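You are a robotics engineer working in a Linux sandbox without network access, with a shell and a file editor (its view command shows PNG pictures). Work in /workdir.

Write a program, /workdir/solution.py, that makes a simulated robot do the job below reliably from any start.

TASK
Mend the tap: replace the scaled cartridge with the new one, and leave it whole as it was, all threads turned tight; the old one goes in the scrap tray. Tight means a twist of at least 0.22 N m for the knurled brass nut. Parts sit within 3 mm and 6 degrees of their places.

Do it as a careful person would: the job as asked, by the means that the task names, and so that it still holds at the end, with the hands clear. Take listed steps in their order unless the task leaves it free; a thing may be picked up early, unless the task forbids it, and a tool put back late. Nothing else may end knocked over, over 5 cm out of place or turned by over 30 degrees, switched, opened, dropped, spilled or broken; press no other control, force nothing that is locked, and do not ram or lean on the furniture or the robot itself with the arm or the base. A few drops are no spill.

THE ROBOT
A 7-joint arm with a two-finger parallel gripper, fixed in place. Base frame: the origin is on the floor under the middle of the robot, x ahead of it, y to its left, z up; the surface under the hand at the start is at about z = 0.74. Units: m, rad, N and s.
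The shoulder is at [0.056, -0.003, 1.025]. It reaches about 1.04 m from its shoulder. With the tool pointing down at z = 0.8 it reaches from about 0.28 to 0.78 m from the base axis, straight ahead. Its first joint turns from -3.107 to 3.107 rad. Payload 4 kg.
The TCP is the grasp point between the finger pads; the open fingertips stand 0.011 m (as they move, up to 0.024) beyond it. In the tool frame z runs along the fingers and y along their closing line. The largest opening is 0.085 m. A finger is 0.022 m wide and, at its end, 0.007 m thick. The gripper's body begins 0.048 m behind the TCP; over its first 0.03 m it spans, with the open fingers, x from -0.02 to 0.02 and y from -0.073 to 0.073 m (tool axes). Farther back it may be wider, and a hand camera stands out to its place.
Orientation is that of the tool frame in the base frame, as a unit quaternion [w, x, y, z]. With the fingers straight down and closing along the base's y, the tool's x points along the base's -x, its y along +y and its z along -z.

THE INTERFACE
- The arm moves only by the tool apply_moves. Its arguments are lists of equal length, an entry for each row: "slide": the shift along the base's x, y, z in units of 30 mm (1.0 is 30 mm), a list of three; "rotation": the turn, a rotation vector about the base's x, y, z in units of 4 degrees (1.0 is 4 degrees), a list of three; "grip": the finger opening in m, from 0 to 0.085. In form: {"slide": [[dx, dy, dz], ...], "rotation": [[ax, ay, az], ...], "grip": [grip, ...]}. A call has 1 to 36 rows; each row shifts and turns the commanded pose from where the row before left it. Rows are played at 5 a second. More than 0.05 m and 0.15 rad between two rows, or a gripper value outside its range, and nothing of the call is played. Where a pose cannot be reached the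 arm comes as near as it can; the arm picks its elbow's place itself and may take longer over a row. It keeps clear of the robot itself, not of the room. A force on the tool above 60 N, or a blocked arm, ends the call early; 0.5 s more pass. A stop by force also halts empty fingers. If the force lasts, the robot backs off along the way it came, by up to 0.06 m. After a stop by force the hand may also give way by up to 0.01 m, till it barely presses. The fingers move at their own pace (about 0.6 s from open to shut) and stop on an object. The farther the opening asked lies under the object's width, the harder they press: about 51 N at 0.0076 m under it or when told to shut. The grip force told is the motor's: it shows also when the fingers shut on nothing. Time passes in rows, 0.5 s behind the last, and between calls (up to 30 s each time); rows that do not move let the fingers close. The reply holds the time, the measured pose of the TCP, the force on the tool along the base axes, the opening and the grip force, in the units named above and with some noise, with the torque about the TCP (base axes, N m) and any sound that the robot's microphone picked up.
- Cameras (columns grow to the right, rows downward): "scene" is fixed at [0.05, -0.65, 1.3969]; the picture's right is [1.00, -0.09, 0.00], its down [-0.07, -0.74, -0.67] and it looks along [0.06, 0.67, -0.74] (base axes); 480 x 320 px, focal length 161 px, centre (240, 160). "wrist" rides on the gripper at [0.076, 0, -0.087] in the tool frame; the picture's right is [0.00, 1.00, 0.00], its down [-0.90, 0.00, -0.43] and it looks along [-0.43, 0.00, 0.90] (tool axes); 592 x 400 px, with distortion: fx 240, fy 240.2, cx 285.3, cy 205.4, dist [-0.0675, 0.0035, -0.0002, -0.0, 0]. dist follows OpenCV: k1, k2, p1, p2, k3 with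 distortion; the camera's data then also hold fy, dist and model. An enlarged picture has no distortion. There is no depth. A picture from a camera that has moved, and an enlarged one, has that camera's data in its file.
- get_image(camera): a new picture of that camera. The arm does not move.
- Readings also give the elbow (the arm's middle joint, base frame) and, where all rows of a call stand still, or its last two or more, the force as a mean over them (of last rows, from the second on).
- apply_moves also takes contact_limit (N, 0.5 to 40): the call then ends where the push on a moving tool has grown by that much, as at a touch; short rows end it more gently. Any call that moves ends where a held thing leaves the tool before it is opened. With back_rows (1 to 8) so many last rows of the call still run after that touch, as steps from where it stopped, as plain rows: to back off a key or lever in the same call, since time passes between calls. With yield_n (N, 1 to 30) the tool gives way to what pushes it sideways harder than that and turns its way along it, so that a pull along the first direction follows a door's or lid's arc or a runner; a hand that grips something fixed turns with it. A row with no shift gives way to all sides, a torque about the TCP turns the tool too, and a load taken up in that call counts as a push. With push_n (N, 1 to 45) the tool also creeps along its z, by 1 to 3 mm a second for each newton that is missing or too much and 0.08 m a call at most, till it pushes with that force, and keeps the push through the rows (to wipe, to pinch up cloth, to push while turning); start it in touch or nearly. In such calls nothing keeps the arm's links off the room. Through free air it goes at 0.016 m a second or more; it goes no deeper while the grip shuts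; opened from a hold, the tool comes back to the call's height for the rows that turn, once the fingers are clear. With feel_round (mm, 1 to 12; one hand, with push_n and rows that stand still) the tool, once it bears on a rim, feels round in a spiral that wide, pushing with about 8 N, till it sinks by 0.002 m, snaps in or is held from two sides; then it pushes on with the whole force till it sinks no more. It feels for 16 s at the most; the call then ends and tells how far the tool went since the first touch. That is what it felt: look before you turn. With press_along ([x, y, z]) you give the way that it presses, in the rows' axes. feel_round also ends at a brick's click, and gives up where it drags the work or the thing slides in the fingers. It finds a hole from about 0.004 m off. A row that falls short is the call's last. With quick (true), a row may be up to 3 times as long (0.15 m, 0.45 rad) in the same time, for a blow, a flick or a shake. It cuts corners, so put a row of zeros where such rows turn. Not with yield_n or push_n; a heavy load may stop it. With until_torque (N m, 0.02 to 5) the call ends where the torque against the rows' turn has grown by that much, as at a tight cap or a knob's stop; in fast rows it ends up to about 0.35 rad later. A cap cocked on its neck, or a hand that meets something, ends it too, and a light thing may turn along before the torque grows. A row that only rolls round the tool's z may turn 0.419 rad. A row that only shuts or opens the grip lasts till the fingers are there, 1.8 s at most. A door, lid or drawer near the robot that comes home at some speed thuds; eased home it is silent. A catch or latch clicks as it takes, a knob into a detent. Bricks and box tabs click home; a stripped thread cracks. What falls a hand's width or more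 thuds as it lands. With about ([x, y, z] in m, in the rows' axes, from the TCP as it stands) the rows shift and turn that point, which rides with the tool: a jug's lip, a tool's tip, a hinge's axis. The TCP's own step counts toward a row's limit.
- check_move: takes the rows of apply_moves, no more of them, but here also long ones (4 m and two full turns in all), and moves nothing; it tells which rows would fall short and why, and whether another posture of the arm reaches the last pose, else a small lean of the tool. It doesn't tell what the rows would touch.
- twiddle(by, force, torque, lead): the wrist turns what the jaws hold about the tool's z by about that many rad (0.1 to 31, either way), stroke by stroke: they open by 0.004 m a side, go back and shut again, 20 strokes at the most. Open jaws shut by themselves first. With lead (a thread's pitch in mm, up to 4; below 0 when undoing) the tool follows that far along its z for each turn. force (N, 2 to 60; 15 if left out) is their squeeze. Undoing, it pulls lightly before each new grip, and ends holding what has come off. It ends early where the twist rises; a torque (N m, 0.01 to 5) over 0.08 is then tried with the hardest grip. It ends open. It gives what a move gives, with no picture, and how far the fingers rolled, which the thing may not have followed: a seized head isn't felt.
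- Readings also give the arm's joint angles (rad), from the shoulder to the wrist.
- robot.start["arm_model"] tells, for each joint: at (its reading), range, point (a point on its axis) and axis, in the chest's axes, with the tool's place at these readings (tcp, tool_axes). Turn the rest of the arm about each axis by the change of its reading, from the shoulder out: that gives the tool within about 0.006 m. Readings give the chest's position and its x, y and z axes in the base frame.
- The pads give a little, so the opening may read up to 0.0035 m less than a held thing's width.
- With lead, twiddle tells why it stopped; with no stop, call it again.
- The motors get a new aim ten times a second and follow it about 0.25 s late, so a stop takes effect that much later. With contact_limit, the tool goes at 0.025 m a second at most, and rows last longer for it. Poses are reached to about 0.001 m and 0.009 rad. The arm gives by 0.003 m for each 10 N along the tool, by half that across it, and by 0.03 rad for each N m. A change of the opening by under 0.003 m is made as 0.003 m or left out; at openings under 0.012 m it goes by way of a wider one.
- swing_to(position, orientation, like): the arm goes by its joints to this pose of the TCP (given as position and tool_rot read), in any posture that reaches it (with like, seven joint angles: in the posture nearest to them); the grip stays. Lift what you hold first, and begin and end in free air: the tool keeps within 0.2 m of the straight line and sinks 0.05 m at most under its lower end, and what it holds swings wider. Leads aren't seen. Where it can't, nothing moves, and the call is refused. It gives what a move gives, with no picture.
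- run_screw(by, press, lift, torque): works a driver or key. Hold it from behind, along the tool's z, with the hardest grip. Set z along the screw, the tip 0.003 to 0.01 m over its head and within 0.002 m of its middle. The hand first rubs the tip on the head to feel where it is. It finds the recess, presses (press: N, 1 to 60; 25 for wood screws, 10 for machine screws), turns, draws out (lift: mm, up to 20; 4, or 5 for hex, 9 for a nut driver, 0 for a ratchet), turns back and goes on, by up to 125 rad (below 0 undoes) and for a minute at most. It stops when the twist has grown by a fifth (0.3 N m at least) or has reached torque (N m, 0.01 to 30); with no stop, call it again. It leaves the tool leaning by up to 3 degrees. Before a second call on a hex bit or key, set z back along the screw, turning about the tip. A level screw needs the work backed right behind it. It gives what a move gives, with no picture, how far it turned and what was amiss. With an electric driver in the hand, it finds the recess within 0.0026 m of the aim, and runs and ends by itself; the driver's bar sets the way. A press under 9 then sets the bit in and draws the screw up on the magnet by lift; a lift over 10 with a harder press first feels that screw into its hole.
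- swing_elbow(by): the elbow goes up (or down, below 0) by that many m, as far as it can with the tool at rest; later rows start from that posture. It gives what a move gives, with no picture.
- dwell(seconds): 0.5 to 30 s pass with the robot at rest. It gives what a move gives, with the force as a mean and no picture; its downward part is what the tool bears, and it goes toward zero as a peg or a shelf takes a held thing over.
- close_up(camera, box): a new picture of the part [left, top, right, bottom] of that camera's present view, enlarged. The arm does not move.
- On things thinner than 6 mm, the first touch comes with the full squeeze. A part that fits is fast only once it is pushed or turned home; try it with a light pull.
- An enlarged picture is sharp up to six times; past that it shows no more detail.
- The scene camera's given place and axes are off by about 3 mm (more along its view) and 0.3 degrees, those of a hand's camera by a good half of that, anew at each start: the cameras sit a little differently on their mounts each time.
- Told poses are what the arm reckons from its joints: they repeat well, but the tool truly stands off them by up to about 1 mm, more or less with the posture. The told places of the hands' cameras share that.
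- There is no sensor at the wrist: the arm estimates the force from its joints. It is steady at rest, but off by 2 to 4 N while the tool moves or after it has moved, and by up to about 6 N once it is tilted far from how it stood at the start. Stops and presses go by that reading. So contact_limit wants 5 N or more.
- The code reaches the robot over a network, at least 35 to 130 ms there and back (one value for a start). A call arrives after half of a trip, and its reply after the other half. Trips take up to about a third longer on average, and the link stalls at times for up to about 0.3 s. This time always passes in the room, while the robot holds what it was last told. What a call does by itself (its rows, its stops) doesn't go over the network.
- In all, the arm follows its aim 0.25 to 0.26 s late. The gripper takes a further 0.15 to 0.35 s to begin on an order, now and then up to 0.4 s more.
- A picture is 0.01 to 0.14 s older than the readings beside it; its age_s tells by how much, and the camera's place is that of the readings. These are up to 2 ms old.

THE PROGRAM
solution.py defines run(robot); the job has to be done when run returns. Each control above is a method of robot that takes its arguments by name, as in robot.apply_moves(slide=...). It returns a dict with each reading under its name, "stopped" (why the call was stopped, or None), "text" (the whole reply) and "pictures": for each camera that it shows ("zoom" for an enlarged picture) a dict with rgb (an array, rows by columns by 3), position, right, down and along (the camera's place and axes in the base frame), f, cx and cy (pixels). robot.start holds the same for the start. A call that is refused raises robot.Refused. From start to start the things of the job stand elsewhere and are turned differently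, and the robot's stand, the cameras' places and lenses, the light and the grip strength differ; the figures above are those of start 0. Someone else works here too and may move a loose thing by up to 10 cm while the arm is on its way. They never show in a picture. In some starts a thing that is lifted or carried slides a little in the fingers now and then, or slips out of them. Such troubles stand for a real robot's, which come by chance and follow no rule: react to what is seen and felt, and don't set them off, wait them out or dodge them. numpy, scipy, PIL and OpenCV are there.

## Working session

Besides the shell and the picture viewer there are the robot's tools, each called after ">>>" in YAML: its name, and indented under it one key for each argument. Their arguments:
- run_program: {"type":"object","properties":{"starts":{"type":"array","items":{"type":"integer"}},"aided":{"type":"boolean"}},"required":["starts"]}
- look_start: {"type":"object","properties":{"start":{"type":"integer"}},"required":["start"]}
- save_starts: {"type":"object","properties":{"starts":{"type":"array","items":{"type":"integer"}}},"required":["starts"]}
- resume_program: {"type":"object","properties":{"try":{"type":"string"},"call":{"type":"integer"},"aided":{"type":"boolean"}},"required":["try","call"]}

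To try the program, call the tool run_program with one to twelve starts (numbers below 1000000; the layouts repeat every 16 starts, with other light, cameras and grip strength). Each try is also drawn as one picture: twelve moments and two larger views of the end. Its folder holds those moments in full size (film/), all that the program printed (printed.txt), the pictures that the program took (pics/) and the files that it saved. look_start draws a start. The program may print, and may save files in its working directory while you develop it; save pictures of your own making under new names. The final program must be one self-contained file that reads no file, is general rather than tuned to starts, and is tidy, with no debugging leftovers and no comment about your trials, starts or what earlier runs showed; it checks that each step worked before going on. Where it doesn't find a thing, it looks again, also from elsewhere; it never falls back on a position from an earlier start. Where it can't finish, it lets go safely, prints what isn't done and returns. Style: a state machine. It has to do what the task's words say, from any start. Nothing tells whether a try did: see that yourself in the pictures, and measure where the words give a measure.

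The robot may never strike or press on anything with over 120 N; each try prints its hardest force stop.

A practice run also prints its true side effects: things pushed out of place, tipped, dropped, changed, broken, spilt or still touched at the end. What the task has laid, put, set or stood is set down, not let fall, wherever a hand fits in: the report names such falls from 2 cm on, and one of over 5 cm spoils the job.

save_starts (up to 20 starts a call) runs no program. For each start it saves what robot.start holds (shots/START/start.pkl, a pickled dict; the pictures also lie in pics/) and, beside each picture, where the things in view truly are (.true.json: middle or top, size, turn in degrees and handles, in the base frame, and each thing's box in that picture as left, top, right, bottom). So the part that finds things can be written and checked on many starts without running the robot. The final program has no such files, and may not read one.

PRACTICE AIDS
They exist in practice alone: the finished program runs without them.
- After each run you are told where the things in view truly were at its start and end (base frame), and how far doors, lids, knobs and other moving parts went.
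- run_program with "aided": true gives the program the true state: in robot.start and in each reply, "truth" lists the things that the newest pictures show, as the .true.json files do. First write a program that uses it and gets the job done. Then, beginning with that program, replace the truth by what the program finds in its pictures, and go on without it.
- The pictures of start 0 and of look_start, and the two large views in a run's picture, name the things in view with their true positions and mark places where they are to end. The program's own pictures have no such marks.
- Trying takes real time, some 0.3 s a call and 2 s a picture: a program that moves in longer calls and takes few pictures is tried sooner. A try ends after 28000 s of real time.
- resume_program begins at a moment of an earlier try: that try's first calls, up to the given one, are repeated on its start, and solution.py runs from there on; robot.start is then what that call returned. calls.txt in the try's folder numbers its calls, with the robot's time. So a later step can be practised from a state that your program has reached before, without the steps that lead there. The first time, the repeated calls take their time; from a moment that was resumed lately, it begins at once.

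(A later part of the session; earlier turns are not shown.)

```bash
cd /workdir && wc -l src/*.py && cat src/a_geom.py src/b_arm.py src/c_parts.py
```

```text
  104 src/a_geom.py
  185 src/b_arm.py
  165 src/c_parts.py
  291 src/d_vision.py
  129 src/e_find.py
  144 src/f_eyes.py
   85 src/f_grips.py
  638 src/g_job.py
 1741 total
"""Mend a mixer tap: strip it, swap the cartridge, and build it up again.

The hand camera finds each part by fitting an edge model of it, on the bench and again in the
fingers. The job is a state machine (class Job); each state checks its result and names the next.
Units are m, rad and N, except in the part drawings, which are in mm.
"""
import contextlib
import itertools
import math
from dataclasses import dataclass, field, replace
from functools import cached_property

import cv2
import numpy as np
from scipy import ndimage
from scipy.spatial.distance import cdist
from scipy.spatial.transform import Rotation

MM = 0.001
DEG = math.pi / 180
BENCH = 0.74            # height of the work surface
WIDE_OPEN = 0.085
UP = np.array([0.0, 0.0, 1.0])


class Trouble(Exception):
    """A step has not worked."""


# ---------------------------------------------------------------------------- geometry

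def turn(vector):
    return Rotation.from_rotvec(vector).as_matrix()


def heading(yaw):
    return np.array([math.cos(yaw), math.sin(yaw), 0.0])


def wrap(angle):
    return (angle + math.pi) % (2 * math.pi) - math.pi


def flat(vector):
    """Length of a vector as seen from above."""
    return math.hypot(vector[0], vector[1])


def at_height(point, z):
    return np.array([point[0], point[1], z])


def frame(origin, axes=np.eye(3)):
    pose = np.eye(4)
    pose[:3, :3], pose[:3, 3] = axes, origin
    return pose


def upright(origin, yaw=0.0):
    return frame(origin, turn(UP * yaw))


def carry(pose, points):
    """Points taken from a pose's own frame into the frame that the pose is given in."""
    return np.asarray(points) @ pose[:3, :3].T + pose[:3, 3]


def yaw_of(pose):
    return math.atan2(pose[1, 0], pose[0, 0])


def tilt_of(pose):
    return math.acos(np.clip(pose[2, 2], -1, 1))


def shifted(pose, way):
    return frame(way) @ pose


def hand_axes(yaw, lean=0.0, roll=0.0):
    """Tool axes. The camera faces along yaw; with a positive lean the fingers point the other way,
    and the camera is on top. Without roll the closing line is level."""
    return Rotation.from_euler("ZXY", [yaw, roll, lean]).as_matrix() @ np.diag([-1.0, 1.0, -1.0])


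def hand_angles(pose):
    """Yaw, lean and roll of the hand at this pose."""
    return np.array([math.atan2(-pose[0, 1], pose[1, 1]), math.atan2(pose[2, 0], -pose[2, 2]),
                     math.asin(np.clip(pose[2, 1], -1, 1))])


def hand_at(point, *angles):
    return frame(point, hand_axes(*angles))


def lean_of(hand):
    """How far the fingers point off straight down."""
    return math.pi - tilt_of(hand)


def fingertip(gap):
    """How far the fingertips stand beyond the TCP; they swing forward as they close."""
    return 0.057 * math.sqrt(1 - (gap / 0.114 - 0.087) ** 2) - 0.0319



# ---------------------------------------------------------------------------- the arm

SQUEEZE = 0.009         # under a part's width: the full grip, but no snap if the part slips
PAD_GIVE = 0.0035


class Arm:
    """Moves the hand from pose to pose, and keeps track of its aim and of what it holds."""

    def __init__(self, robot):
        self.robot = robot
        self.reading = robot.start
        self.opening = WIDE_OPEN
        self.sounds = ""
        self.held = None    # pose of the held part in the tool frame
        self.width = 0.0    # and its width between the pads
        model = robot.start["arm_model"]
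        joints = np.array(model["point"]) + robot.start["chest position"]
        self.shoulder = at_height(joints[0], joints[1][2])
        self.upper, self.fore = (np.linalg.norm(joints[k + 2] - joints[k]) for k in (1, 3))
        self.span = self.upper + self.fore - 0.008
        self.hand_length = np.linalg.norm(np.subtract(model["tcp"], model["point"][5]))
        self.aim = self.pose

    @property
    def pose(self):
        w, x, y, z = self.reading["tool_rot"]
        return frame(self.reading["position"], Rotation.from_quat([x, y, z, w]).as_matrix())

    @property
    def position(self):
        return np.array(self.reading["position"])

    @property
    def force(self):
        return np.array(self.reading["ft_force"])

    @property
    def gap(self):
        return self.reading["finger_gap"]

    @property
    def holds(self):
        return self.held is not None and self.gap > self.width - PAD_GIVE

    def inward(self, point):
        """The yaw at which the camera faces the robot, and the wrist is in mid-range."""
        return math.atan2(point[1] - self.shoulder[1], point[0] - self.shoulder[0]) + math.pi

    def radius(self, point):
        return flat(np.asarray(point)[:2] - self.shoulder[:2])

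    def wrist(self, hand):
        """Where the wrist is, from the shoulder."""
        return carry(hand, -UP * self.hand_length) - self.shoulder

    def reaches(self, hand):
        """Whether the arm gets the hand to this pose, with its elbow on top."""
        wrist = self.wrist(hand)
        way = np.linalg.norm(wrist)
        if not 0.32 < way < self.span or flat(wrist) < 0.22:
            return False
        slope = (math.asin(wrist[2] / way)
                 - math.acos((way ** 2 + self.fore ** 2 - self.upper ** 2) / (2 * way * self.fore)))
        forearm = at_height(wrist / flat(wrist) * math.cos(slope), math.sin(slope))
        twist = wrap(hand_angles(hand)[0] - self.inward(hand[:3, 3]))
        return forearm @ hand[:3, 2] > math.cos(112 * DEG) and abs(twist) < 160 * DEG

    def drawn_in(self, hand):
        """The pose, brought as far towards the robot as the arm's length asks."""
        wrist = self.wrist(hand)
        beyond = flat(wrist) - math.sqrt(self.span ** 2 - wrist[2] ** 2)
        return shifted(hand, at_height(wrist, 0) / flat(wrist) * -max(beyond, 0))

    def call(self, control, **arguments):
        """Runs one of the robot's own routines, which leaves the aim where the hand is."""
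        self.take(getattr(self.robot, control)(**arguments))
        self.aim = self.pose
        return self.reading["text"]

    def take(self, reading):
        self.reading = reading
        self.sounds += "".join(s for s in reading["text"].splitlines() if s.startswith("heard"))

    def rows(self, path):
        steps = list(zip(path, path[1:]))
        return dict(slide=[((b[:3, 3] - a[:3, 3]) / 0.03).tolist() for a, b in steps],
                    rotation=[(Rotation.from_matrix(b[:3, :3] @ a[:3, :3].T).as_rotvec()
                               / (4 * DEG)).tolist() for a, b in steps],
                    grip=[self.opening] * len(steps))

    def play(self, poses, **options):
        """Sends the aim through these poses, one a row. Tells whether all rows ran."""
        for first in range(0, len(poses), 36):
            path = [self.aim] + poses[first:first + 36]
            self.take(self.robot.apply_moves(**self.rows(path), **options))
            text = self.reading["text"]
            if not self.reading["stopped"] and "out of reach" not in text:
                self.aim = path[-1]
                continue
            way = path[-1][:3, 3] - path[0][:3, 3]
            if "on the row's line" in text and np.linalg.norm(way) > 0:
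                share = (self.position - path[0][:3, 3]) @ way / (way @ way)
                self.aim = shifted(path[0], share * way)
            else:
                self.aim = self.pose
            if "left the tool" in text and self.held is not None:
                raise Trouble("the part has slipped out of the fingers")
            return False
        return True

    def way(self, start, end, step, swing=0.12):
        """Poses from one to another, in a straight line and without winding the wrist up."""
        joints = self.reading["joint angles"]
        wound = joints[6] + joints[4] * math.cos(joints[5]) if start is self.aim else 0.0
        first, last = hand_angles(start), hand_angles(end)
        for angles, pose, twist in ((first, start, wound), (last, end, 0.0)):
            middle = self.inward(pose[:3, 3]) + twist
            angles[0] = middle + wrap(angles[0] - middle)
        line = end[:3, 3] - start[:3, 3]
        rows = math.ceil(max(1, np.linalg.norm(line) / step, np.abs(last - first).sum() / swing))
        return [hand_at(start[:3, 3] + share * line, *(first + share * (last - first)))
                for share in np.arange(1, rows + 1) / rows]

    def gets_through(self, poses):
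        """Whether the arm, from how it stands, can go through these poses one after the other."""
        path = [self.aim]
        for pose in poses:
            path += self.way(path[-1], pose, 0.12, 0.4)
        return len(path) < 38 and "every row is in reach" in self.robot.check_move(**self.rows(path))["text"]

    def move(self, hand, step=0.03, **options):
        """Moves through free air, and makes sure that the hand has arrived."""
        for _ in range(3):
            ran = self.play(self.way(self.aim, hand, step), **options)
            if not ran and "force" in (self.reading["stopped"] or ""):
                raise Trouble("the hand has met something")
            askew = Rotation.from_matrix(self.pose[:3, :3] @ hand[:3, :3].T).magnitude()
            if np.linalg.norm(self.position - hand[:3, 3]) < 3 * MM and askew < 1.5 * DEG:
                return
            self.aim = self.pose
        raise Trouble("the hand cannot get to where it has to go")

    def shift(self, way, step=0.002, rest=0, **options):
        """Shifts the aim in a straight line, whatever the hand is up against."""
        rows = max(1, math.ceil(np.linalg.norm(way) / step))
        poses = [shifted(self.aim, np.multiply(way, (k + 1) / rows)) for k in range(rows)]
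        return self.play(poses + poses[-1:] * rest, **options)

    def fingers(self, opening):
        self.opening = min(opening, WIDE_OPEN)
        self.shift(np.zeros(3), rest=1)

    def grasp(self, pose, width):
        """Shuts the fingers on a part at this pose; their opening tells whether they have it."""
        self.fingers(max(0.0, width - SQUEEZE))
        if abs(self.gap - width) < PAD_GIVE:
            self.held, self.width = np.linalg.inv(self.pose) @ pose, width
        return self.holds

    def touch_down(self, depth):
        """Lowers the hand till it bears on something; tells whether it did."""
        return not self.shift(-UP * depth, contact_limit=6)

    def unload(self):
        """Takes the aim back to where the hand is, so that it neither pushes nor pulls."""
        self.shift(self.position - self.aim[:3, 3], step=0.004)

    def square_up(self, hand):
        """Swings the hand to a pose, and the arm into its plain posture with the elbow on top."""
        x, y, z, w = Rotation.from_matrix(hand[:3, :3]).as_quat()
        self.call("swing_to", position=hand[:3, 3].tolist(), orientation=[w, x, y, z],
                  like=[wrap(self.inward(hand[:3, 3]) - math.pi), 0.2, 0, 1.4, 0, 1.5, 0])

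    def elbow_is(self, out):
        """With the elbow out to the side the arm pulls hardest; otherwise the elbow is on top."""
        swung = abs(self.reading["joint angles"][2])
        return swung > 1.1 if out else swung < 0.45

    def swing_elbow(self, out):
        for _ in range(8):
            if not self.elbow_is(out):
                self.call("swing_elbow", by=-0.035 if out else 0.3)

# ---------------------------------------------------------------------------- the parts

@dataclass(eq=False)
class Part:
    """A part as drawn (mm, z up from its foot, x to its key or handle), and where it is now."""
    name: str
    colour: str
    profile: list       # (z, inner radius, outer radius) of its turned body
    circles: list       # (radius, z) of its round edges
    face: tuple         # (radius, z) of a circle on its top that has its colour
    width: float        # between the pads
    hold: float         # height of the fingertips as they hold it
    seat: float         # height of its foot over the bench when it is fitted
    hollows: list = field(default_factory=list)  # round edges that show only from below
    lines: list = field(default_factory=list)    # straight edges, by their ends
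    barrels: list = field(default_factory=list)  # (radius, z from, z to) of round walls, widest first
    handle: tuple = ()                           # (x, z) of the end of its handle
    keyed: bool = False                          # it has a key and is held by its square stem
    reversible: bool = False                     # it is the same either way up
    crown: float = 0.0                           # opening at which the fingertips bear on its top
    entry: float = 0.0                           # how far over its seat it rests till driven home
    tight: bool = False                          # it takes a strong pull to get it off
    place: str = "tap"                           # tap, hand, bench, tray, lost or fallen
    pose: np.ndarray = None

    @property
    def height(self):
        return self.profile[-1][0] * MM

    @property
    def radius(self):
        return max(outer for _, _, outer in self.profile) * MM

    @property
    def length(self):
        """How far it stands out from its axis, along x."""
        return self.handle[0] * MM if self.handle else self.radius

    @cached_property
    def skin(self):
        """Points all over its outside."""
        return np.vstack([circle(outer, z)[0][::2] for z, _, outer in self.profile]
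                         + [segment(*ends)[0] for ends in self.lines])

    def posts(self, pose):
        """The room that it takes up at this pose, as upright posts (x, y, radius, top)."""
        discs = [(0, z, outer) for z, _, outer in self.profile]
        if self.handle:
            discs += [(x, self.handle[1], 13) for x in np.linspace(35, self.handle[0] - 10, 4)]
        x, z, radii = np.array(discs, float).T * MM
        tops = carry(pose, np.c_[x, 0 * x, z])
        return np.c_[tops[:, :2], radii, tops[:, 2] + radii * math.sin(tilt_of(pose))]

    def pinches(self):
        """Where the pads can take it, as (frame, half length, width): the fingers close along the
        frame's y, and each pad touches along its z."""
        r, low, high = np.array(self.barrels[0]) * MM
        for yaw in np.arange(0, 360, 15) * DEG:
            if not self.handle or abs(math.cos(yaw)) > 0.6:
                yield upright(UP * (low + high) / 2, yaw), (high - low) / 2, 2 * r
        if self.handle:
            for side in (-1, 1):
                yield frame(UP * self.height / 2, turn([side * math.pi / 2, 0, 0])), 0.012, self.height

    def contains(self, points):
        z, inner, outer = np.array(self.profile, float).T * MM
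        r, h = np.hypot(points[..., 0], points[..., 1]), points[..., 2]
        film = 0.3 * MM
        return ((h > film) & (h < z[-1] - film) & (r > np.interp(h, z, inner) + film)
                & (r < np.minimum(np.interp(h, z, outer), np.interp(h + film, z, outer)) - film))

    def edges(self, eye):
        """Points and tangents of the edges that show from a place in the part's own frame."""
        circles = self.circles + self.hollows if eye[2] < 0 else self.circles
        pieces = [circle(*c) for c in circles] + [segment(*ends) for ends in self.lines]
        for r, z0, z1 in self.barrels:
            if flat(eye) > 1.5 * r * MM:
                for side in (-1, 1):
                    rim = r * heading(math.atan2(eye[1], eye[0])
                                      + side * math.acos(r * MM / flat(eye)))
                    pieces.append(segment(at_height(rim, z0), at_height(rim, z1)))
        points, tangents = (np.vstack(column) for column in zip(*pieces))
        shown = ~self.contains(sight_lines(points, eye)).any(axis=1)
        return points[shown], tangents[shown]


def circle(r, z):
    a = np.linspace(0, 2 * math.pi, int(20 + 2 * r), endpoint=False)
    return (np.c_[r * np.cos(a), r * np.sin(a), np.full_like(a, z)] * MM,
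            np.c_[-np.sin(a), np.cos(a), 0 * a])


def segment(a, b):
    a, b = np.array(a, float), np.array(b, float)
    length = np.linalg.norm(b - a)
    count = int(3 + length / 4)
    share = (np.arange(count)[:, None] + 0.7) / (count + 0.4)
    return (a + share * (b - a)) * MM, np.tile((b - a) / length, (count, 1))


def mirrored(lines):
    return lines + [tuple((x, -y, z) for x, y, z in ends) for ends in lines]


def sight_lines(points, eye):
    """Samples along the way from each point to the eye."""
    way = eye - points
    way /= np.linalg.norm(way, axis=1, keepdims=True)
    return points[:, None] + way[:, None] * np.geomspace(1, 90, 36)[:, None] * MM


KEY_TOP = 34.5


def cartridge(name, colour, place):
    return Part(name, colour, face=(15, 35.7), width=9, hold=58, seat=68, keyed=True,
                entry=26, tight=True, place=place,
                profile=[(0, -1, 17.5), (35.6, -1, 17.5), (35.7, -1, 12.3), (49.5, -1, 12.3),
                         (49.6, -1, 9), (55.8, -1, 9), (55.9, -1, 5.5), (78, -1, 5.5)],
                circles=[(17.4, 0.3), (17.4, 35.4), (12.2, 49.3), (9, 49.8)],
                barrels=[(17.5, 6, 34), (12.3, 37, 48), (5.5, 58, 76)],
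                lines=mirrored([((18, 3, KEY_TOP), (20.8, 3, KEY_TOP)),
                                ((20.8, 3, 29), (20.8, 3, KEY_TOP))]))


def tap_parts():
    """The parts in the order in which they come off, and the new cartridge."""
    lever = Part("lever", "chrome", face=(10, 22), width=46.6, hold=1.5, seat=130, handle=(90, 33),
                 entry=3, tight=True,
                 profile=[(0, -1, 23.5), (14, -1, 23.5), (21.8, -1, 17.8)],
                 circles=[(17.8, 21.8), (23.5, 0)], hollows=[(7.5, 0)], barrels=[(23.5, 1, 13)],
                 lines=mirrored([((22, 12.9, 18.5), (40, 11.6, 21)),
                                 ((42, 11.5, 21.5), (83, 10.3, 30))]))
    dome = Part("dome", "chrome", face=(19, 37), width=54, hold=3.5, seat=88,
                crown=31, entry=2, tight=True,
                profile=[(0, 25, 27), (21, 25, 27), (30, 22, 24.5), (38.3, 16, 17.5)],
                circles=[(16, 38.3), (27, 0)], hollows=[(25.1, 0)], barrels=[(27, 1, 20)])
    ring = Part("limit ring", "red", face=(11.7, 9), width=28, hold=1.5, seat=118,
                crown=20, reversible=True,
                profile=[(0, 9.5, 14), (9, 9.5, 14)],
                circles=[(9.5, 9), (13.9, 9), (9.5, 0), (14, 0)], barrels=[(14, 1, 8)])
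    nut = Part("nut", "brass", face=(16, 18), width=48.6, hold=2, seat=92.3,
               crown=28, entry=5.5,
               profile=[(0, 21.5, 24.5), (12, 21.5, 24.5), (12.1, 13.2, 24.5), (14.3, 13.2, 24.5),
                        (14.4, 13.2, 19), (18, 13.2, 19)],
               circles=[(13.2, 18), (19, 18), (24.5, 14.3), (24.6, 0)],
               hollows=[(22.8, 0), (13.2, 12)], barrels=[(24.5, 1, 13)])
    return (lever, dome, ring, nut, cartridge("old cartridge", "scale", "tap"),
            cartridge("new cartridge", "blue", "bench"))


BLOCK_TOP = 15.5
BLOCK = Part("block", "wood", face=(40, BLOCK_TOP), width=0, hold=0, seat=0, circles=[],
             profile=[(0, -1, 0), (14, -1, 0), (15, -1, 29), (163, -1, 29)],
             lines=mirrored([((-49.9, 74.7, BLOCK_TOP), (49.9, 74.7, BLOCK_TOP)),
                             ((-29.6, 109.6, 3), (29.6, 109.6, 3))]
                            + [((s * 49.9, 30, BLOCK_TOP), (s * 49.9, 74.7, BLOCK_TOP))
                               for s in (-1, 1)]
                            + [((s * 29.6, 83, 3), (s * 29.6, 109.6, 3)) for s in (-1, 1)]))
SPOUT_LENGTH, SPOUT_TOP = 0.115, 0.085
NECK_TOP = 0.10
TRAY_SIZE, TRAY_FLOOR, TRAY_RIM = np.array([0.132, 0.102]), 0.004, 0.03
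THREAD_PITCH = 1.5
```

```bash
cd /workdir && cat src/g_job.py
```

```text
# ---------------------------------------------------------------------------- the job

PULL_LEAN = 42 * DEG    # leaning keeps the wrist near the shoulder, which then has strength to spare
TIGHT = 0.65            # N m on the nut, with a margin over what the task asks
SURE = 0.42             # share of an outline that has to lie on edges
HIGH = BENCH + 0.25     # the TCP's height at which it clears the tap whatever hangs on either
PATIENCE = 12           # setbacks for each part


def level(hand, z):
    return frame(at_height(hand[:3, 3], z), hand[:3, :3])


def backed(hand, distance):
    return hand @ frame(-UP * distance)


class Job:
    """The state machine. A state does one thing, checks it, and returns the state that follows."""

    def __init__(self, robot):
        self.arm = Arm(robot)
        self.eyes = Eyes(robot, self.arm)
        parts = tap_parts()
        self.lever, self.dome, self.ring, self.nut, self.old, self.new = parts
        self.bench = Bench(parts, self.arm)
        self.steps = [(part, "bench") for part in parts[:4]] + [(self.old, "tray")]
        self.steps += [(part, "tap") for part in (self.new, self.nut, self.ring, self.dome, self.lever)]
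        self.part, self.goal = self.steps[0]
        self.setbacks = dict.fromkeys(parts, 0)
        self.second_go = False  # the part has been driven home once in vain
        self.failed_grips = []
        self.reference = []     # views of the bench as it was at first

    def run(self):
        state = self.survey
        while state is not None and self.setbacks[self.part] < PATIENCE:
            try:
                state = state()
            except (Trouble, self.arm.robot.Refused) as trouble:
                print(f"{self.part.name}, {state.__name__}: {trouble}")
                self.setbacks[self.part] += 1
                state = self.recover
        if self.steps:
            self.give_up()

    # ------------------------------------------------------------------ getting about

    def cruise_height(self):
        """The TCP's height at which the fingers and what they hold pass over the tap."""
        if self.part.place in ("lost", "fallen"):
            return HIGH
        hang = 0.026
        if self.arm.held is not None:
            hang = max(hang, self.arm.position[2] - self.foot()[2])
        return self.bench.tap_top() + 0.012 + hang

    def aloft(self, hand):
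        return level(hand, self.cruise_height())

    def rise(self, height=0.0):
        height = max(height, self.cruise_height())
        if self.arm.position[2] < height - 3 * MM:
            self.arm.move(self.arm.drawn_in(level(self.arm.aim, height)), step=0.01)

    def travel(self, hand):
        self.rise()
        self.arm.move(self.aloft(hand))

    def ahead(self, radius, lean=0.0, swing=0.0):
        """A pose of the hand at this radius, on its present bearing or swung off it."""
        yaw = self.arm.inward(self.arm.position) + swing
        return hand_at(self.arm.shoulder - heading(yaw) * radius, yaw, lean)

    def hover(self, point, aside=0.0):
        """Brings the camera over a point; for a far one the hand stays back, and leans to look out."""
        yaw, radius = self.arm.inward(point), self.arm.radius(point)
        back = radius - np.clip(radius - self.eyes.offset, 0.3, 0.65)
        self.travel(hand_at(point + heading(yaw) * back + heading(yaw + math.pi / 2) * aside,
                            yaw, np.clip(3 * (radius - 0.73), 0, 45 * DEG)))

    def set_elbow(self, out):
        """Changes the arm's posture over the bench, with an empty hand that hardly leans."""
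        if not self.arm.elbow_is(out):
            self.travel(self.ahead(0.6, 12 * DEG))
            self.arm.swing_elbow(out)

    def regroup(self):
        """Takes the empty hand up high, and the arm into its plain posture."""
        self.rise(HIGH)
        self.arm.square_up(level(self.ahead(0.5), HIGH + 0.02))

    # ------------------------------------------------------------------ finding things

    def lookouts(self):
        """Views of the bench: from here, from the fixed camera, then from high up all round."""
        yield self.eyes.wide()
        yield self.eyes.scene()
        for hand in [self.ahead(0.55, 25 * DEG, swing * DEG) for swing in (0, 30, -30, 60, -60)]:
            self.rise(HIGH)
            self.arm.move(level(hand, HIGH + 0.06))
            yield self.eyes.wide()

    def look_round(self):
        """Views to all sides from high over the tap, always from the same poses."""
        axis, views = at_height(self.bench.tap[:3, 3], HIGH), []
        self.rise(HIGH)
        for swing in (110, 0, -110):
            self.arm.move(self.arm.drawn_in(hand_at(axis, self.arm.inward(axis) + swing * DEG)))
            views.append(self.eyes.wide())
        return views

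    def mask_known(self, views, but=None):
        for view in views:
            view.posts = self.bench.posts(but) + [0, 0, 0.008, 0.006]
        return views

    def find_tray(self, views=()):
        for view in itertools.chain(views, self.lookouts()):
            for middle, sides, yaw in self.eyes.blobs(view, "red", TRAY_RIM, 0.07, 0.19, 0.03):
                if np.abs(sides - TRAY_SIZE).max() < 0.025:
                    self.bench.tray = upright(at_height(middle, BENCH + TRAY_FLOOR), yaw)
                    return
        raise Trouble("the scrap tray is not to be seen")

    def sight(self, part):
        """Whether the part stands upright on the bench about where it is thought to."""
        near = upright(at_height(part.pose[:3, 3], BENCH))
        self.hover(near[:3, 3])
        view = self.eyes.close(near[:3, 3] + UP * part.height / 2, max(0.06, part.length + 0.015))
        pose, share = find_standing(view, part, near, 25)
        if share > SURE:
            part.place, part.pose = "bench", pose
        return share > SURE

    def study(self, part, place):
        """The part's pose if it lies near this place, whichever way round."""
        for _ in range(2):
            views = []
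            for aside in (-0.08, 0.0, 0.08):
                self.hover(place, aside)
                views.append(self.eyes.close(place, 0.1))
                views[-1].posts = self.bench.posts(part)
            pose, share = find_fallen(views, part, place)
            place, before = carry(pose, UP * part.height / 2), place
            if share < SURE - 0.08 or np.linalg.norm(place - before) < 0.025:
                break
        return pose if share > SURE + 0.04 else None

    def suspects(self, part):
        """Places where a loose part may be, the likeliest first."""
        axis, low = self.bench.tap[:3, 3], BENCH + 0.025
        if part.pose is not None:
            yield at_height(part.pose[:3, 3], low)
        if part.place == "lost":
            views = self.mask_known(self.look_round(), part)
            yield from (at_height(place, low) for place in find_changes(self.reference, views, axis)[:4])
            yield from (at_height(axis, z) for z in (self.bench.tap_top() - 0.015, BENCH + 0.075))
        known = self.bench.posts(part)[:, :2]
        for view in self.lookouts():
            blobs = self.eyes.blobs(view, part.colour, min(part.height / 2, 0.025),
                                    min(part.radius, part.height), part.radius + part.length + part.height + 0.02)
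            places = [at_height(middle, low) for middle, _, _ in blobs
                      if cdist([middle[:2]], known).min() > 0.025]
            yield from sorted(places, key=lambda place: flat(place - axis))[:3]

    def find_loose(self, part):
        """Looks for a part that is not in the hand, and notes how it lies; tells whether it is found."""
        if part.pose is not None:
            if part.place == "bench" and self.sight(part):
                return True
            part.place = "lost"
        studied = []
        for place in self.suspects(part):
            if all(np.linalg.norm(place - other) > 0.03 for other in studied):
                studied.append(place)
                pose = self.study(part, place)
                if pose is not None:
                    part.place, part.pose = "tap" if self.bench.seats(part, pose) else "fallen", pose
                    if tilt_of(pose) < 10 * DEG and abs(pose[2, 3] - BENCH) < 6 * MM:
                        self.sight(part)
                    return True
        return False

    # ------------------------------------------------------------------ holding a part

    def open_for(self, part):
        self.arm.fingers(part.width * MM + 0.026)

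    def close_on(self, part):
        """Takes the part in the usual way; the pads bring it square between them."""
        if not self.arm.grasp(part.pose, part.width * MM):
            part.place = "lost"
            raise Trouble("the fingers have not got it")
        hand = hand_at(self.arm.position, *hand_angles(self.arm.pose)[:2])
        self.arm.held = np.linalg.inv(hand) @ part.pose
        self.arm.held[1, 3] = 0

    def let_go(self, place):
        part = self.part
        part.place, part.pose, self.arm.held = place, self.arm.pose @ self.arm.held, None
        self.open_for(part)

    def check_hold(self):
        """Makes sure that the part is in the fingers, and from an upright hand sees if it has slid."""
        part, arm = self.part, self.arm
        if not arm.holds:
            raise Trouble("it is no longer in the fingers")
        if part.place == "fallen" or lean_of(arm.pose) > 15 * DEG:
            return
        view = self.eyes.close(carry(arm.pose @ arm.held, UP * min(part.height / 2, 0.03)), 0.04)
        for slack in ((4, 6), (12, 30)):
            pose, share = find_held(view, part, view.tool @ arm.held, slack)
            if share > SURE:
                arm.held = np.linalg.inv(view.tool) @ pose
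                return

    def foot(self):
        return carry(self.arm.pose, self.arm.held[:3, 3])

    def hand_for(self, pose):
        """The hand's pose that has the held part at this pose."""
        return pose @ np.linalg.inv(self.arm.held)

    def facing(self, point, rest=np.eye(4)):
        """The turn of the held part at a point with which the camera faces the robot."""
        return self.arm.inward(point) - hand_angles(self.hand_for(rest))[0]

    def present(self, pose, height):
        """Holds the part at some height over a pose."""
        self.arm.move(shifted(self.hand_for(pose), UP * height), step=0.015)

    def free_pose(self, rest=np.eye(4), retreat=0.0):
        """A pose for the held part at a free spot, where it is easy to take again. rest is how it is
        to rest there, and retreat how far the hand will draw back."""
        part, arm, bench = self.part, self.arm, self.bench
        centres, radii = hand_spheres(WIDE_OPEN)
        plain = part.place == "hand"
        for most, spot in itertools.product((0, 30, 180) if plain else (180,), bench.spots()):
            usual = arm.inward(spot) + math.pi * part.keyed if plain and part.lines else self.facing(spot, rest)
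            for swing in sorted(range(-most, most + 1, 15), key=abs):
                standing = upright(spot, usual + swing * DEG)
                hand = self.hand_for(standing @ rest)
                path = [self.aloft(hand), hand, backed(hand, retreat), self.aloft(backed(hand, retreat))]
                if not all(map(arm.reaches, path)):
                    continue
                spheres = carry_each(np.array(path[1:3] + [plain_grip(part, standing, arm.inward(spot))]), centres)
                posts = part.posts(standing)
                if (bench.room(spheres, radii, part).min() > 0.025
                        and bench.room_from_clutter(spheres, radii).min() > 0
                        and bench.room(posts[:, [0, 1, 3]] * [1, 1, 0], posts[:, 2], part) > 0.025
                        and arm.gets_through(path)):
                    bench.used.append(spot)
                    return standing @ rest
        raise Trouble("there is no room for it")

    def set_down(self, pose):
        """Lowers the held part onto a surface, by touch."""
        self.travel(self.hand_for(pose))
        self.present(pose, 0.035)
        self.check_hold()
        self.present(pose, 0.02)
        if not self.arm.touch_down(0.035) or abs(self.foot()[2] - pose[2, 3]) > 0.012:
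            raise Trouble("it has not come down where it should")
        self.arm.unload()

    # ------------------------------------------------------------------ states: looking

    def survey(self):
        """Finds the tap by its wooden block."""
        self.arm.square_up(hand_at(self.arm.position, self.arm.inward(self.arm.position)))
        for view in self.lookouts():
            for middle, _, _ in self.eyes.blobs(view, "wood", BLOCK_TOP * MM, 0.06, 0.2, 0.05):
                self.hover(middle)
                for near, _, yaw in self.eyes.blobs(self.eyes.wide(), "wood", BLOCK_TOP * MM,
                                                    0.06, 0.2, 0.05):
                    if flat(near - middle) < 0.06:
                        pose, share = find_block(self.eyes.close(near, 0.12), near, yaw)
                        if share > SURE:
                            self.bench.tap = upright(at_height(pose[:3, 3], BENCH), yaw_of(pose))
                            return self.measure_tap
        raise Trouble("the tap is not to be seen")

    def measure_tap(self):
        """Looks at the tap from all sides: for its axis and the spout's side, and the camera's mount."""
        axis, views = self.bench.tap[:3, 3], []
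        for swing in (-110, 0, 110):
            self.travel(hand_at(axis, self.arm.inward(axis) + swing * DEG))
            views.append(self.eyes.close(axis + UP * 0.02, 0.1))
        self.hover(axis)
        views.append(self.eyes.close(axis + UP * 0.02, 0.13))
        pose, share = self.eyes.calibrate(views, self.bench.tap)
        if share < 0.6:
            raise Trouble("the tap's block does not look as it should")
        handle = find_yaw(views[-1], self.lever, shifted(pose, UP * self.lever.seat * MM))
        flip = math.pi * (abs(wrap(yaw_of(handle) - yaw_of(pose))) > math.pi / 2)
        self.bench.tap = upright(at_height(pose[:3, 3], BENCH), yaw_of(pose) + flip)
        return self.map_bench

    def map_bench(self):
        """Finds the free room round the tap, the scrap tray and the new cartridge."""
        self.eyes.first.remount(self.eyes.mount)
        views = [self.eyes.wide()] + self.look_round()
        self.bench.chart(views + [self.eyes.first])
        self.find_tray(views)
        self.hover(self.bench.tap[:3, 3])
        if not self.find_loose(self.new):
            raise Trouble("the new cartridge is not to be seen")
        self.reference = self.mask_known(views[1:])
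        return self.next_step

    def locate(self):
        """Looks where and how a loose part lies now."""
        part = self.part
        self.rise()
        self.set_elbow(out=False)
        self.open_for(part)
        if not self.find_loose(part):
            self.setbacks[part] += 3
            if self.goal != "tap":
                part.place = "tap"
            raise Trouble("it is not to be seen")
        if part.place == "tap":
            return self.next_step
        if self.goal == "tray" and self.bench.in_tray(carry(part.pose, UP * part.height / 2)):
            part.place = "tray"
            return self.step_done
        if part.place == "fallen" or self.choose_yaw(part) is None:
            return self.take_fallen
        return self.step_done if self.goal == "bench" else self.pick

    # ------------------------------------------------------------------ states: sequence

    def next_step(self):
        if not self.steps:
            return self.withdraw
        self.part, self.goal = self.steps[0]
        if self.part.place != "tap":
            return self.locate
        if self.goal != "tap":
            return self.grip_fitted
        return self.screw_on if self.part is self.nut else self.press_home

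    def put_away(self):
        """The state that takes the held part off the hand, other than by fitting it."""
        if self.part.place == "fallen":
            return self.stand_up
        return self.scrap if self.goal == "tray" else self.park

    def step_done(self):
        self.rise()
        self.steps.pop(0)
        self.second_go = False
        return self.next_step

    def withdraw(self):
        self.rise()
        self.arm.fingers(WIDE_OPEN)
        self.arm.move(level(self.ahead(0.42), HIGH + 0.05))

    # ------------------------------------------------------------------ states: taking apart

    def grip_fitted(self):
        part = self.part
        part.pose = self.bench.seat(part)
        yaw = yaw_of(self.bench.tap) if part.lines else self.arm.inward(part.pose[:3, 3])
        hand = plain_grip(part, part.pose, yaw, PULL_LEAN * part.tight)
        self.set_elbow(out=part.tight)
        self.open_for(part)
        self.travel(hand)
        self.arm.move(hand, step=0.008, contact_limit=12)
        if part is self.nut:
            return self.centre_on_nut
        self.close_on(part)
        return self.pull_off

    def centre_on_nut(self):
        """Takes the tap's axis from the nut, seen from where the camera will see the held parts."""
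        nut, arm = self.nut, self.arm
        view = self.eyes.close(nut.pose[:3, 3] + UP * nut.height / 2, 0.04)
        pose, share = refine([view], nut, nut.pose, [1.5, 1.5, 1, 0.01, 0.01, 0.01],
                             windows=(2, 1.2, 0.8, 0.5, 0.4, 0.3))
        if share > SURE:
            self.bench.tap[:2, 3] = nut.pose[:2, 3] = pose[:2, 3]
            arm.move(frame(at_height(pose[:3, 3], arm.aim[2, 3]), arm.aim[:3, :3]))
        return self.unscrew

    def pull_off(self):
        """Pulls straight up, harder and harder, till the part follows."""
        arm, start = self.arm, self.arm.position
        while arm.position[2] - start[2] < (self.part.entry + 5) * MM:
            if arm.aim[2, 3] - arm.position[2] > 0.03 or not arm.shift(UP * 0.004, rest=1):
                raise Trouble("it does not come off")
        return self.lift_off

    def unscrew(self):
        """Undoes the nut; whenever the turning stops, a light pull tells whether it is free."""
        nut, arm, turned = self.nut, self.arm, 0.0
        for _ in range(8):
            gently = {"torque": 0.4} if turned > math.pi else {}
            text = arm.call("twiddle", by=-2 * math.pi, force=30, lead=-THREAD_PITCH, **gently)
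            turned -= arm.reading["fingers rolled"]
            if "stopped" in text or turned > 7 * math.pi:
                nut.pose = shifted(self.bench.seat(nut), UP * nut.entry * MM)
                self.close_on(nut)
                start = arm.position
                arm.shift(UP * 0.005, rest=2)
                if arm.position[2] - start[2] > 3.5 * MM:
                    return self.lift_off
                arm.unload()
        raise Trouble("it does not come off")

    def lift_off(self):
        self.part.place = "hand"
        self.rise()
        self.check_hold()
        return self.put_away()

    def park(self):
        """Stands the held part on the bench."""
        self.set_down(self.free_pose())
        self.let_go("bench")
        part = self.part
        part.pose = upright(at_height(part.pose[:3, 3], BENCH), yaw_of(part.pose))
        return self.step_done if self.goal == "bench" else self.locate

    def scrap(self):
        """Stands the old cartridge in the tray, and sees that the tray is still round it."""
        def in_tray():
            middle = self.bench.tray[:3, 3]
            return upright(middle, self.facing(middle))

        hand = self.hand_for(in_tray())
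        self.travel(shifted(hand, heading(hand_angles(hand)[0]) * 0.06))
        self.find_tray()
        self.set_down(in_tray())
        self.let_go("tray")
        self.rise()
        self.set_elbow(out=False)
        self.hover(self.bench.tray[:3, 3])
        self.find_tray()
        if not self.bench.in_tray(self.part.pose[:3, 3]):
            self.part.place = "bench"
            raise Trouble("it has missed the tray")
        return self.step_done

    # ------------------------------------------------------------------ states: putting together

    def choose_yaw(self, part):
        """The yaw for the usual grip on a part that stands on the bench, if there is one with room."""
        if part.lines:
            usual, step = yaw_of(part.pose) + math.pi * part.keyed, 90 if part.keyed else 180
        else:
            usual, step = self.arm.inward(part.pose[:3, 3]), 15
        centres, radii = hand_spheres(part.width * MM, part.width * MM + 0.026)
        options = []
        for yaw in usual + np.arange(0, 360, step) * DEG:
            hand = plain_grip(part, part.pose, yaw)
            room = self.bench.room(carry(hand, centres), radii, part)
            if room > 3 * MM and all(self.arm.reaches(level(hand, z)) for z in (
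                    hand[2, 3], self.cruise_height() + part.hold * MM / 2)):
                options.append((min(room / 0.004, 3) - 0.1 * abs(wrap(yaw - usual)), yaw))
        return max(options)[1] if options else None

    def pick(self):
        """Takes a part that stands on the bench, with a last look just over it."""
        part, arm = self.part, self.arm
        yaw = self.choose_yaw(part)
        hand = plain_grip(part, part.pose, yaw)
        self.travel(hand)
        arm.move(shifted(hand, UP * (part.height - part.hold * MM + 0.012)), step=0.015)
        view = self.eyes.close(part.pose[:3, 3] + UP * part.height / 2, 0.045)
        pose, share = refine([view], part, part.pose, [2, 2, 0.3, 0.01, 0.01, 2 * bool(part.lines) + 0.01],
                             windows=(2, 1.2, 0.8, 0.5, 0.4))
        if share < SURE or not looks_right([view], part, pose):
            raise Trouble("it is no longer where it was")
        part.pose = pose
        arm.move(plain_grip(part, pose, yaw), step=0.004, contact_limit=8)
        self.close_on(part)
        part.place = "hand"
        arm.shift(UP * 0.02, step=0.005)
        self.check_hold()
        return self.fit if self.goal == "tap" else self.put_away()

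    def fit(self):
        """Lowers the held part into or over the tap, feeling for the way if it catches."""
        part, arm = self.part, self.arm
        seat = self.bench.seat(part)
        if not part.lines:
            seat = upright(seat[:3, 3], self.facing(seat[:3, 3]))
        hand = self.hand_for(seat)
        if lean_of(hand) > 12 * DEG or abs(wrap(hand_angles(hand)[0] - arm.inward(seat[:3, 3]))) > 125 * DEG:
            self.setbacks[part] += 1
            return self.park
        clear = self.bench.tap_top() + 0.005 - seat[2, 3]
        self.travel(hand)
        self.check_hold()
        self.present(seat, clear)
        arm.sounds = ""
        arm.touch_down(clear + 0.008)
        if self.foot()[2] - seat[2, 3] > (part.entry + 2.5) * MM:
            self.feel_round()
        if self.foot()[2] - seat[2, 3] > (part.entry + 2.5) * MM:
            raise Trouble("it does not go on")
        if part.keyed:
            self.push(30, until=lambda: self.foot()[2] < seat[2, 3] + 0.5 * MM)
        arm.unload()
        self.let_go("tap")
        return self.next_step

    def feel_round(self):
        self.arm.call("apply_moves", slide=[[0, 0, 0]] * 3, rotation=[[0, 0, 0]] * 3,
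                      grip=[self.arm.opening] * 3, push_n=10, feel_round=3, press_along=[0, 0, -1])

    def push(self, most, until):
        """Presses down harder and harder, up to a force or till something has happened."""
        arm = self.arm
        while not until() and arm.force[2] < most and arm.position[2] - arm.aim[2, 3] < 0.045:
            if not arm.shift(-UP * 0.003, step=0.0015, rest=1):
                break

    def come_over(self, hand):
        """Brings the open hand to a pose on the tap's axis: directly if it is there already."""
        if flat(self.arm.position - hand[:3, 3]) > 0.01:
            self.travel(hand)
        self.arm.move(level(self.arm.aim, hand[2, 3]), step=0.008, contact_limit=12)
        self.arm.move(hand, step=0.003)

    def screw_on(self):
        nut, arm = self.nut, self.arm
        entry = shifted(self.bench.seat(nut), UP * nut.entry * MM)
        self.come_over(plain_grip(nut, entry, arm.inward(entry[:3, 3])))
        for _ in range(7):
            text = arm.call("twiddle", by=2 * math.pi, force=30, lead=THREAD_PITCH, torque=TIGHT)
            arm.opening = arm.gap
            if "rose to the torque" in text and abs(arm.reading["fingers rolled"]) < 0.3:
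                return self.press_home
        raise Trouble("it does not get tight")

    def press_home(self):
        """Bears on the part's top with the fingertips: to make it click, and to feel its height."""
        part, arm = self.part, self.arm
        clicks = part in (self.dome, self.lever)
        top = self.bench.seat(part)[:3, 3] + UP * (part.height + fingertip(part.crown * MM))
        over = hand_at(top + UP * 0.012, arm.inward(top))
        self.come_over(over)
        arm.fingers(part.crown * MM)
        arm.touch_down(0.018)
        if part.tight:
            self.push(52 if clicks else 25, until=lambda: clicks and "snap" in arm.sounds)
            arm.unload()
        proud = arm.position[2] - top[2]
        arm.move(over, step=0.004)
        if abs(proud) > 2.5 * MM or clicks and "snap" not in arm.sounds:
            raise Trouble(f"it is not home ({proud / MM:.1f} mm)")
        return self.step_done

    # ------------------------------------------------------------------ states: when it goes wrong

    def recover(self):
        """Gets the hand clear, and goes on from where the part now is."""
        part, arm = self.part, self.arm
        arm.unload()
        if not self.reference:
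            self.rise(HIGH)
            return self.survey
        if arm.holds and part.place != "tap":
            self.rise()
            return self.put_away()
        if arm.held is not None and not arm.holds:
            part.place, part.pose = "lost", None
        arm.held = None
        arm.fingers(max(arm.opening, part.width * MM + 0.026))
        self.regroup()
        if part.place == "tap" and self.goal == "tap":
            if self.second_go:
                self.steps.insert(0, (part, "bench"))
            self.second_go = not self.second_go
        return self.next_step

    def take_fallen(self):
        """Takes a part that has fallen over, or that stands where the usual grip cannot get at it."""
        part, arm = self.part, self.arm
        part.place = "fallen"
        self.setbacks[part] += 1
        for hand, width in fallen_grips(part, self.bench):
            before = backed(hand, 0.04)
            path = [self.aloft(before), before, hand, self.aloft(hand)]
            if (all(np.abs(hand - other).max() > 0.3 for other in self.failed_grips)
                    and all(map(arm.reaches, path)) and arm.gets_through(path)):
                break
        else:
            self.failed_grips.clear()
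            raise Trouble("the hand cannot get at it")
        self.failed_grips.append(hand)
        arm.fingers(width + PLAY)
        self.travel(before)
        arm.move(shifted(before, UP * 0.05), step=0.015)
        arm.move(before, step=0.005, contact_limit=10)
        arm.move(hand, step=0.004, contact_limit=10)
        if not arm.grasp(part.pose, width):
            raise Trouble("the fingers have not got it")
        self.failed_grips.clear()
        self.rise()
        return self.stand_up

    def stand_up(self):
        """Sets the part down so nearly upright that it tips onto its foot."""
        part, arm = self.part, self.arm
        up = nearest_upright(part, np.linalg.inv(arm.held)[None], arm.width)[0]
        hinge = np.cross(heading(math.atan2(up[1], up[0])), UP)
        rest = frame(-UP * (part.skin @ up).min(), turn(hinge * math.acos(up[2])))
        self.set_down(self.free_pose(rest, RETREAT))
        part.place, part.pose, arm.held = "lost", arm.pose @ arm.held, None
        arm.fingers(arm.width + RELEASE)
        arm.move(backed(arm.aim, RETREAT), step=0.006)
        self.regroup()
        return self.locate

    def give_up(self):
        """Sets down what the hand holds, gets clear, and tells what is left undone."""
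        print("Not done:", ", ".join(f"{part.name} to the {goal}" for part, goal in self.steps))
        with contextlib.suppress(Trouble, self.arm.robot.Refused):
            self.arm.unload()
            if self.arm.holds and self.part.place != "tap":
                self.put_away()()
        with contextlib.suppress(Trouble, self.arm.robot.Refused):
            if self.arm.holds and self.part.place != "tap":
                self.arm.touch_down(0.3)
            self.arm.held = None
            self.arm.fingers(WIDE_OPEN)
            self.regroup()


def run(robot):
    Job(robot).run()
```

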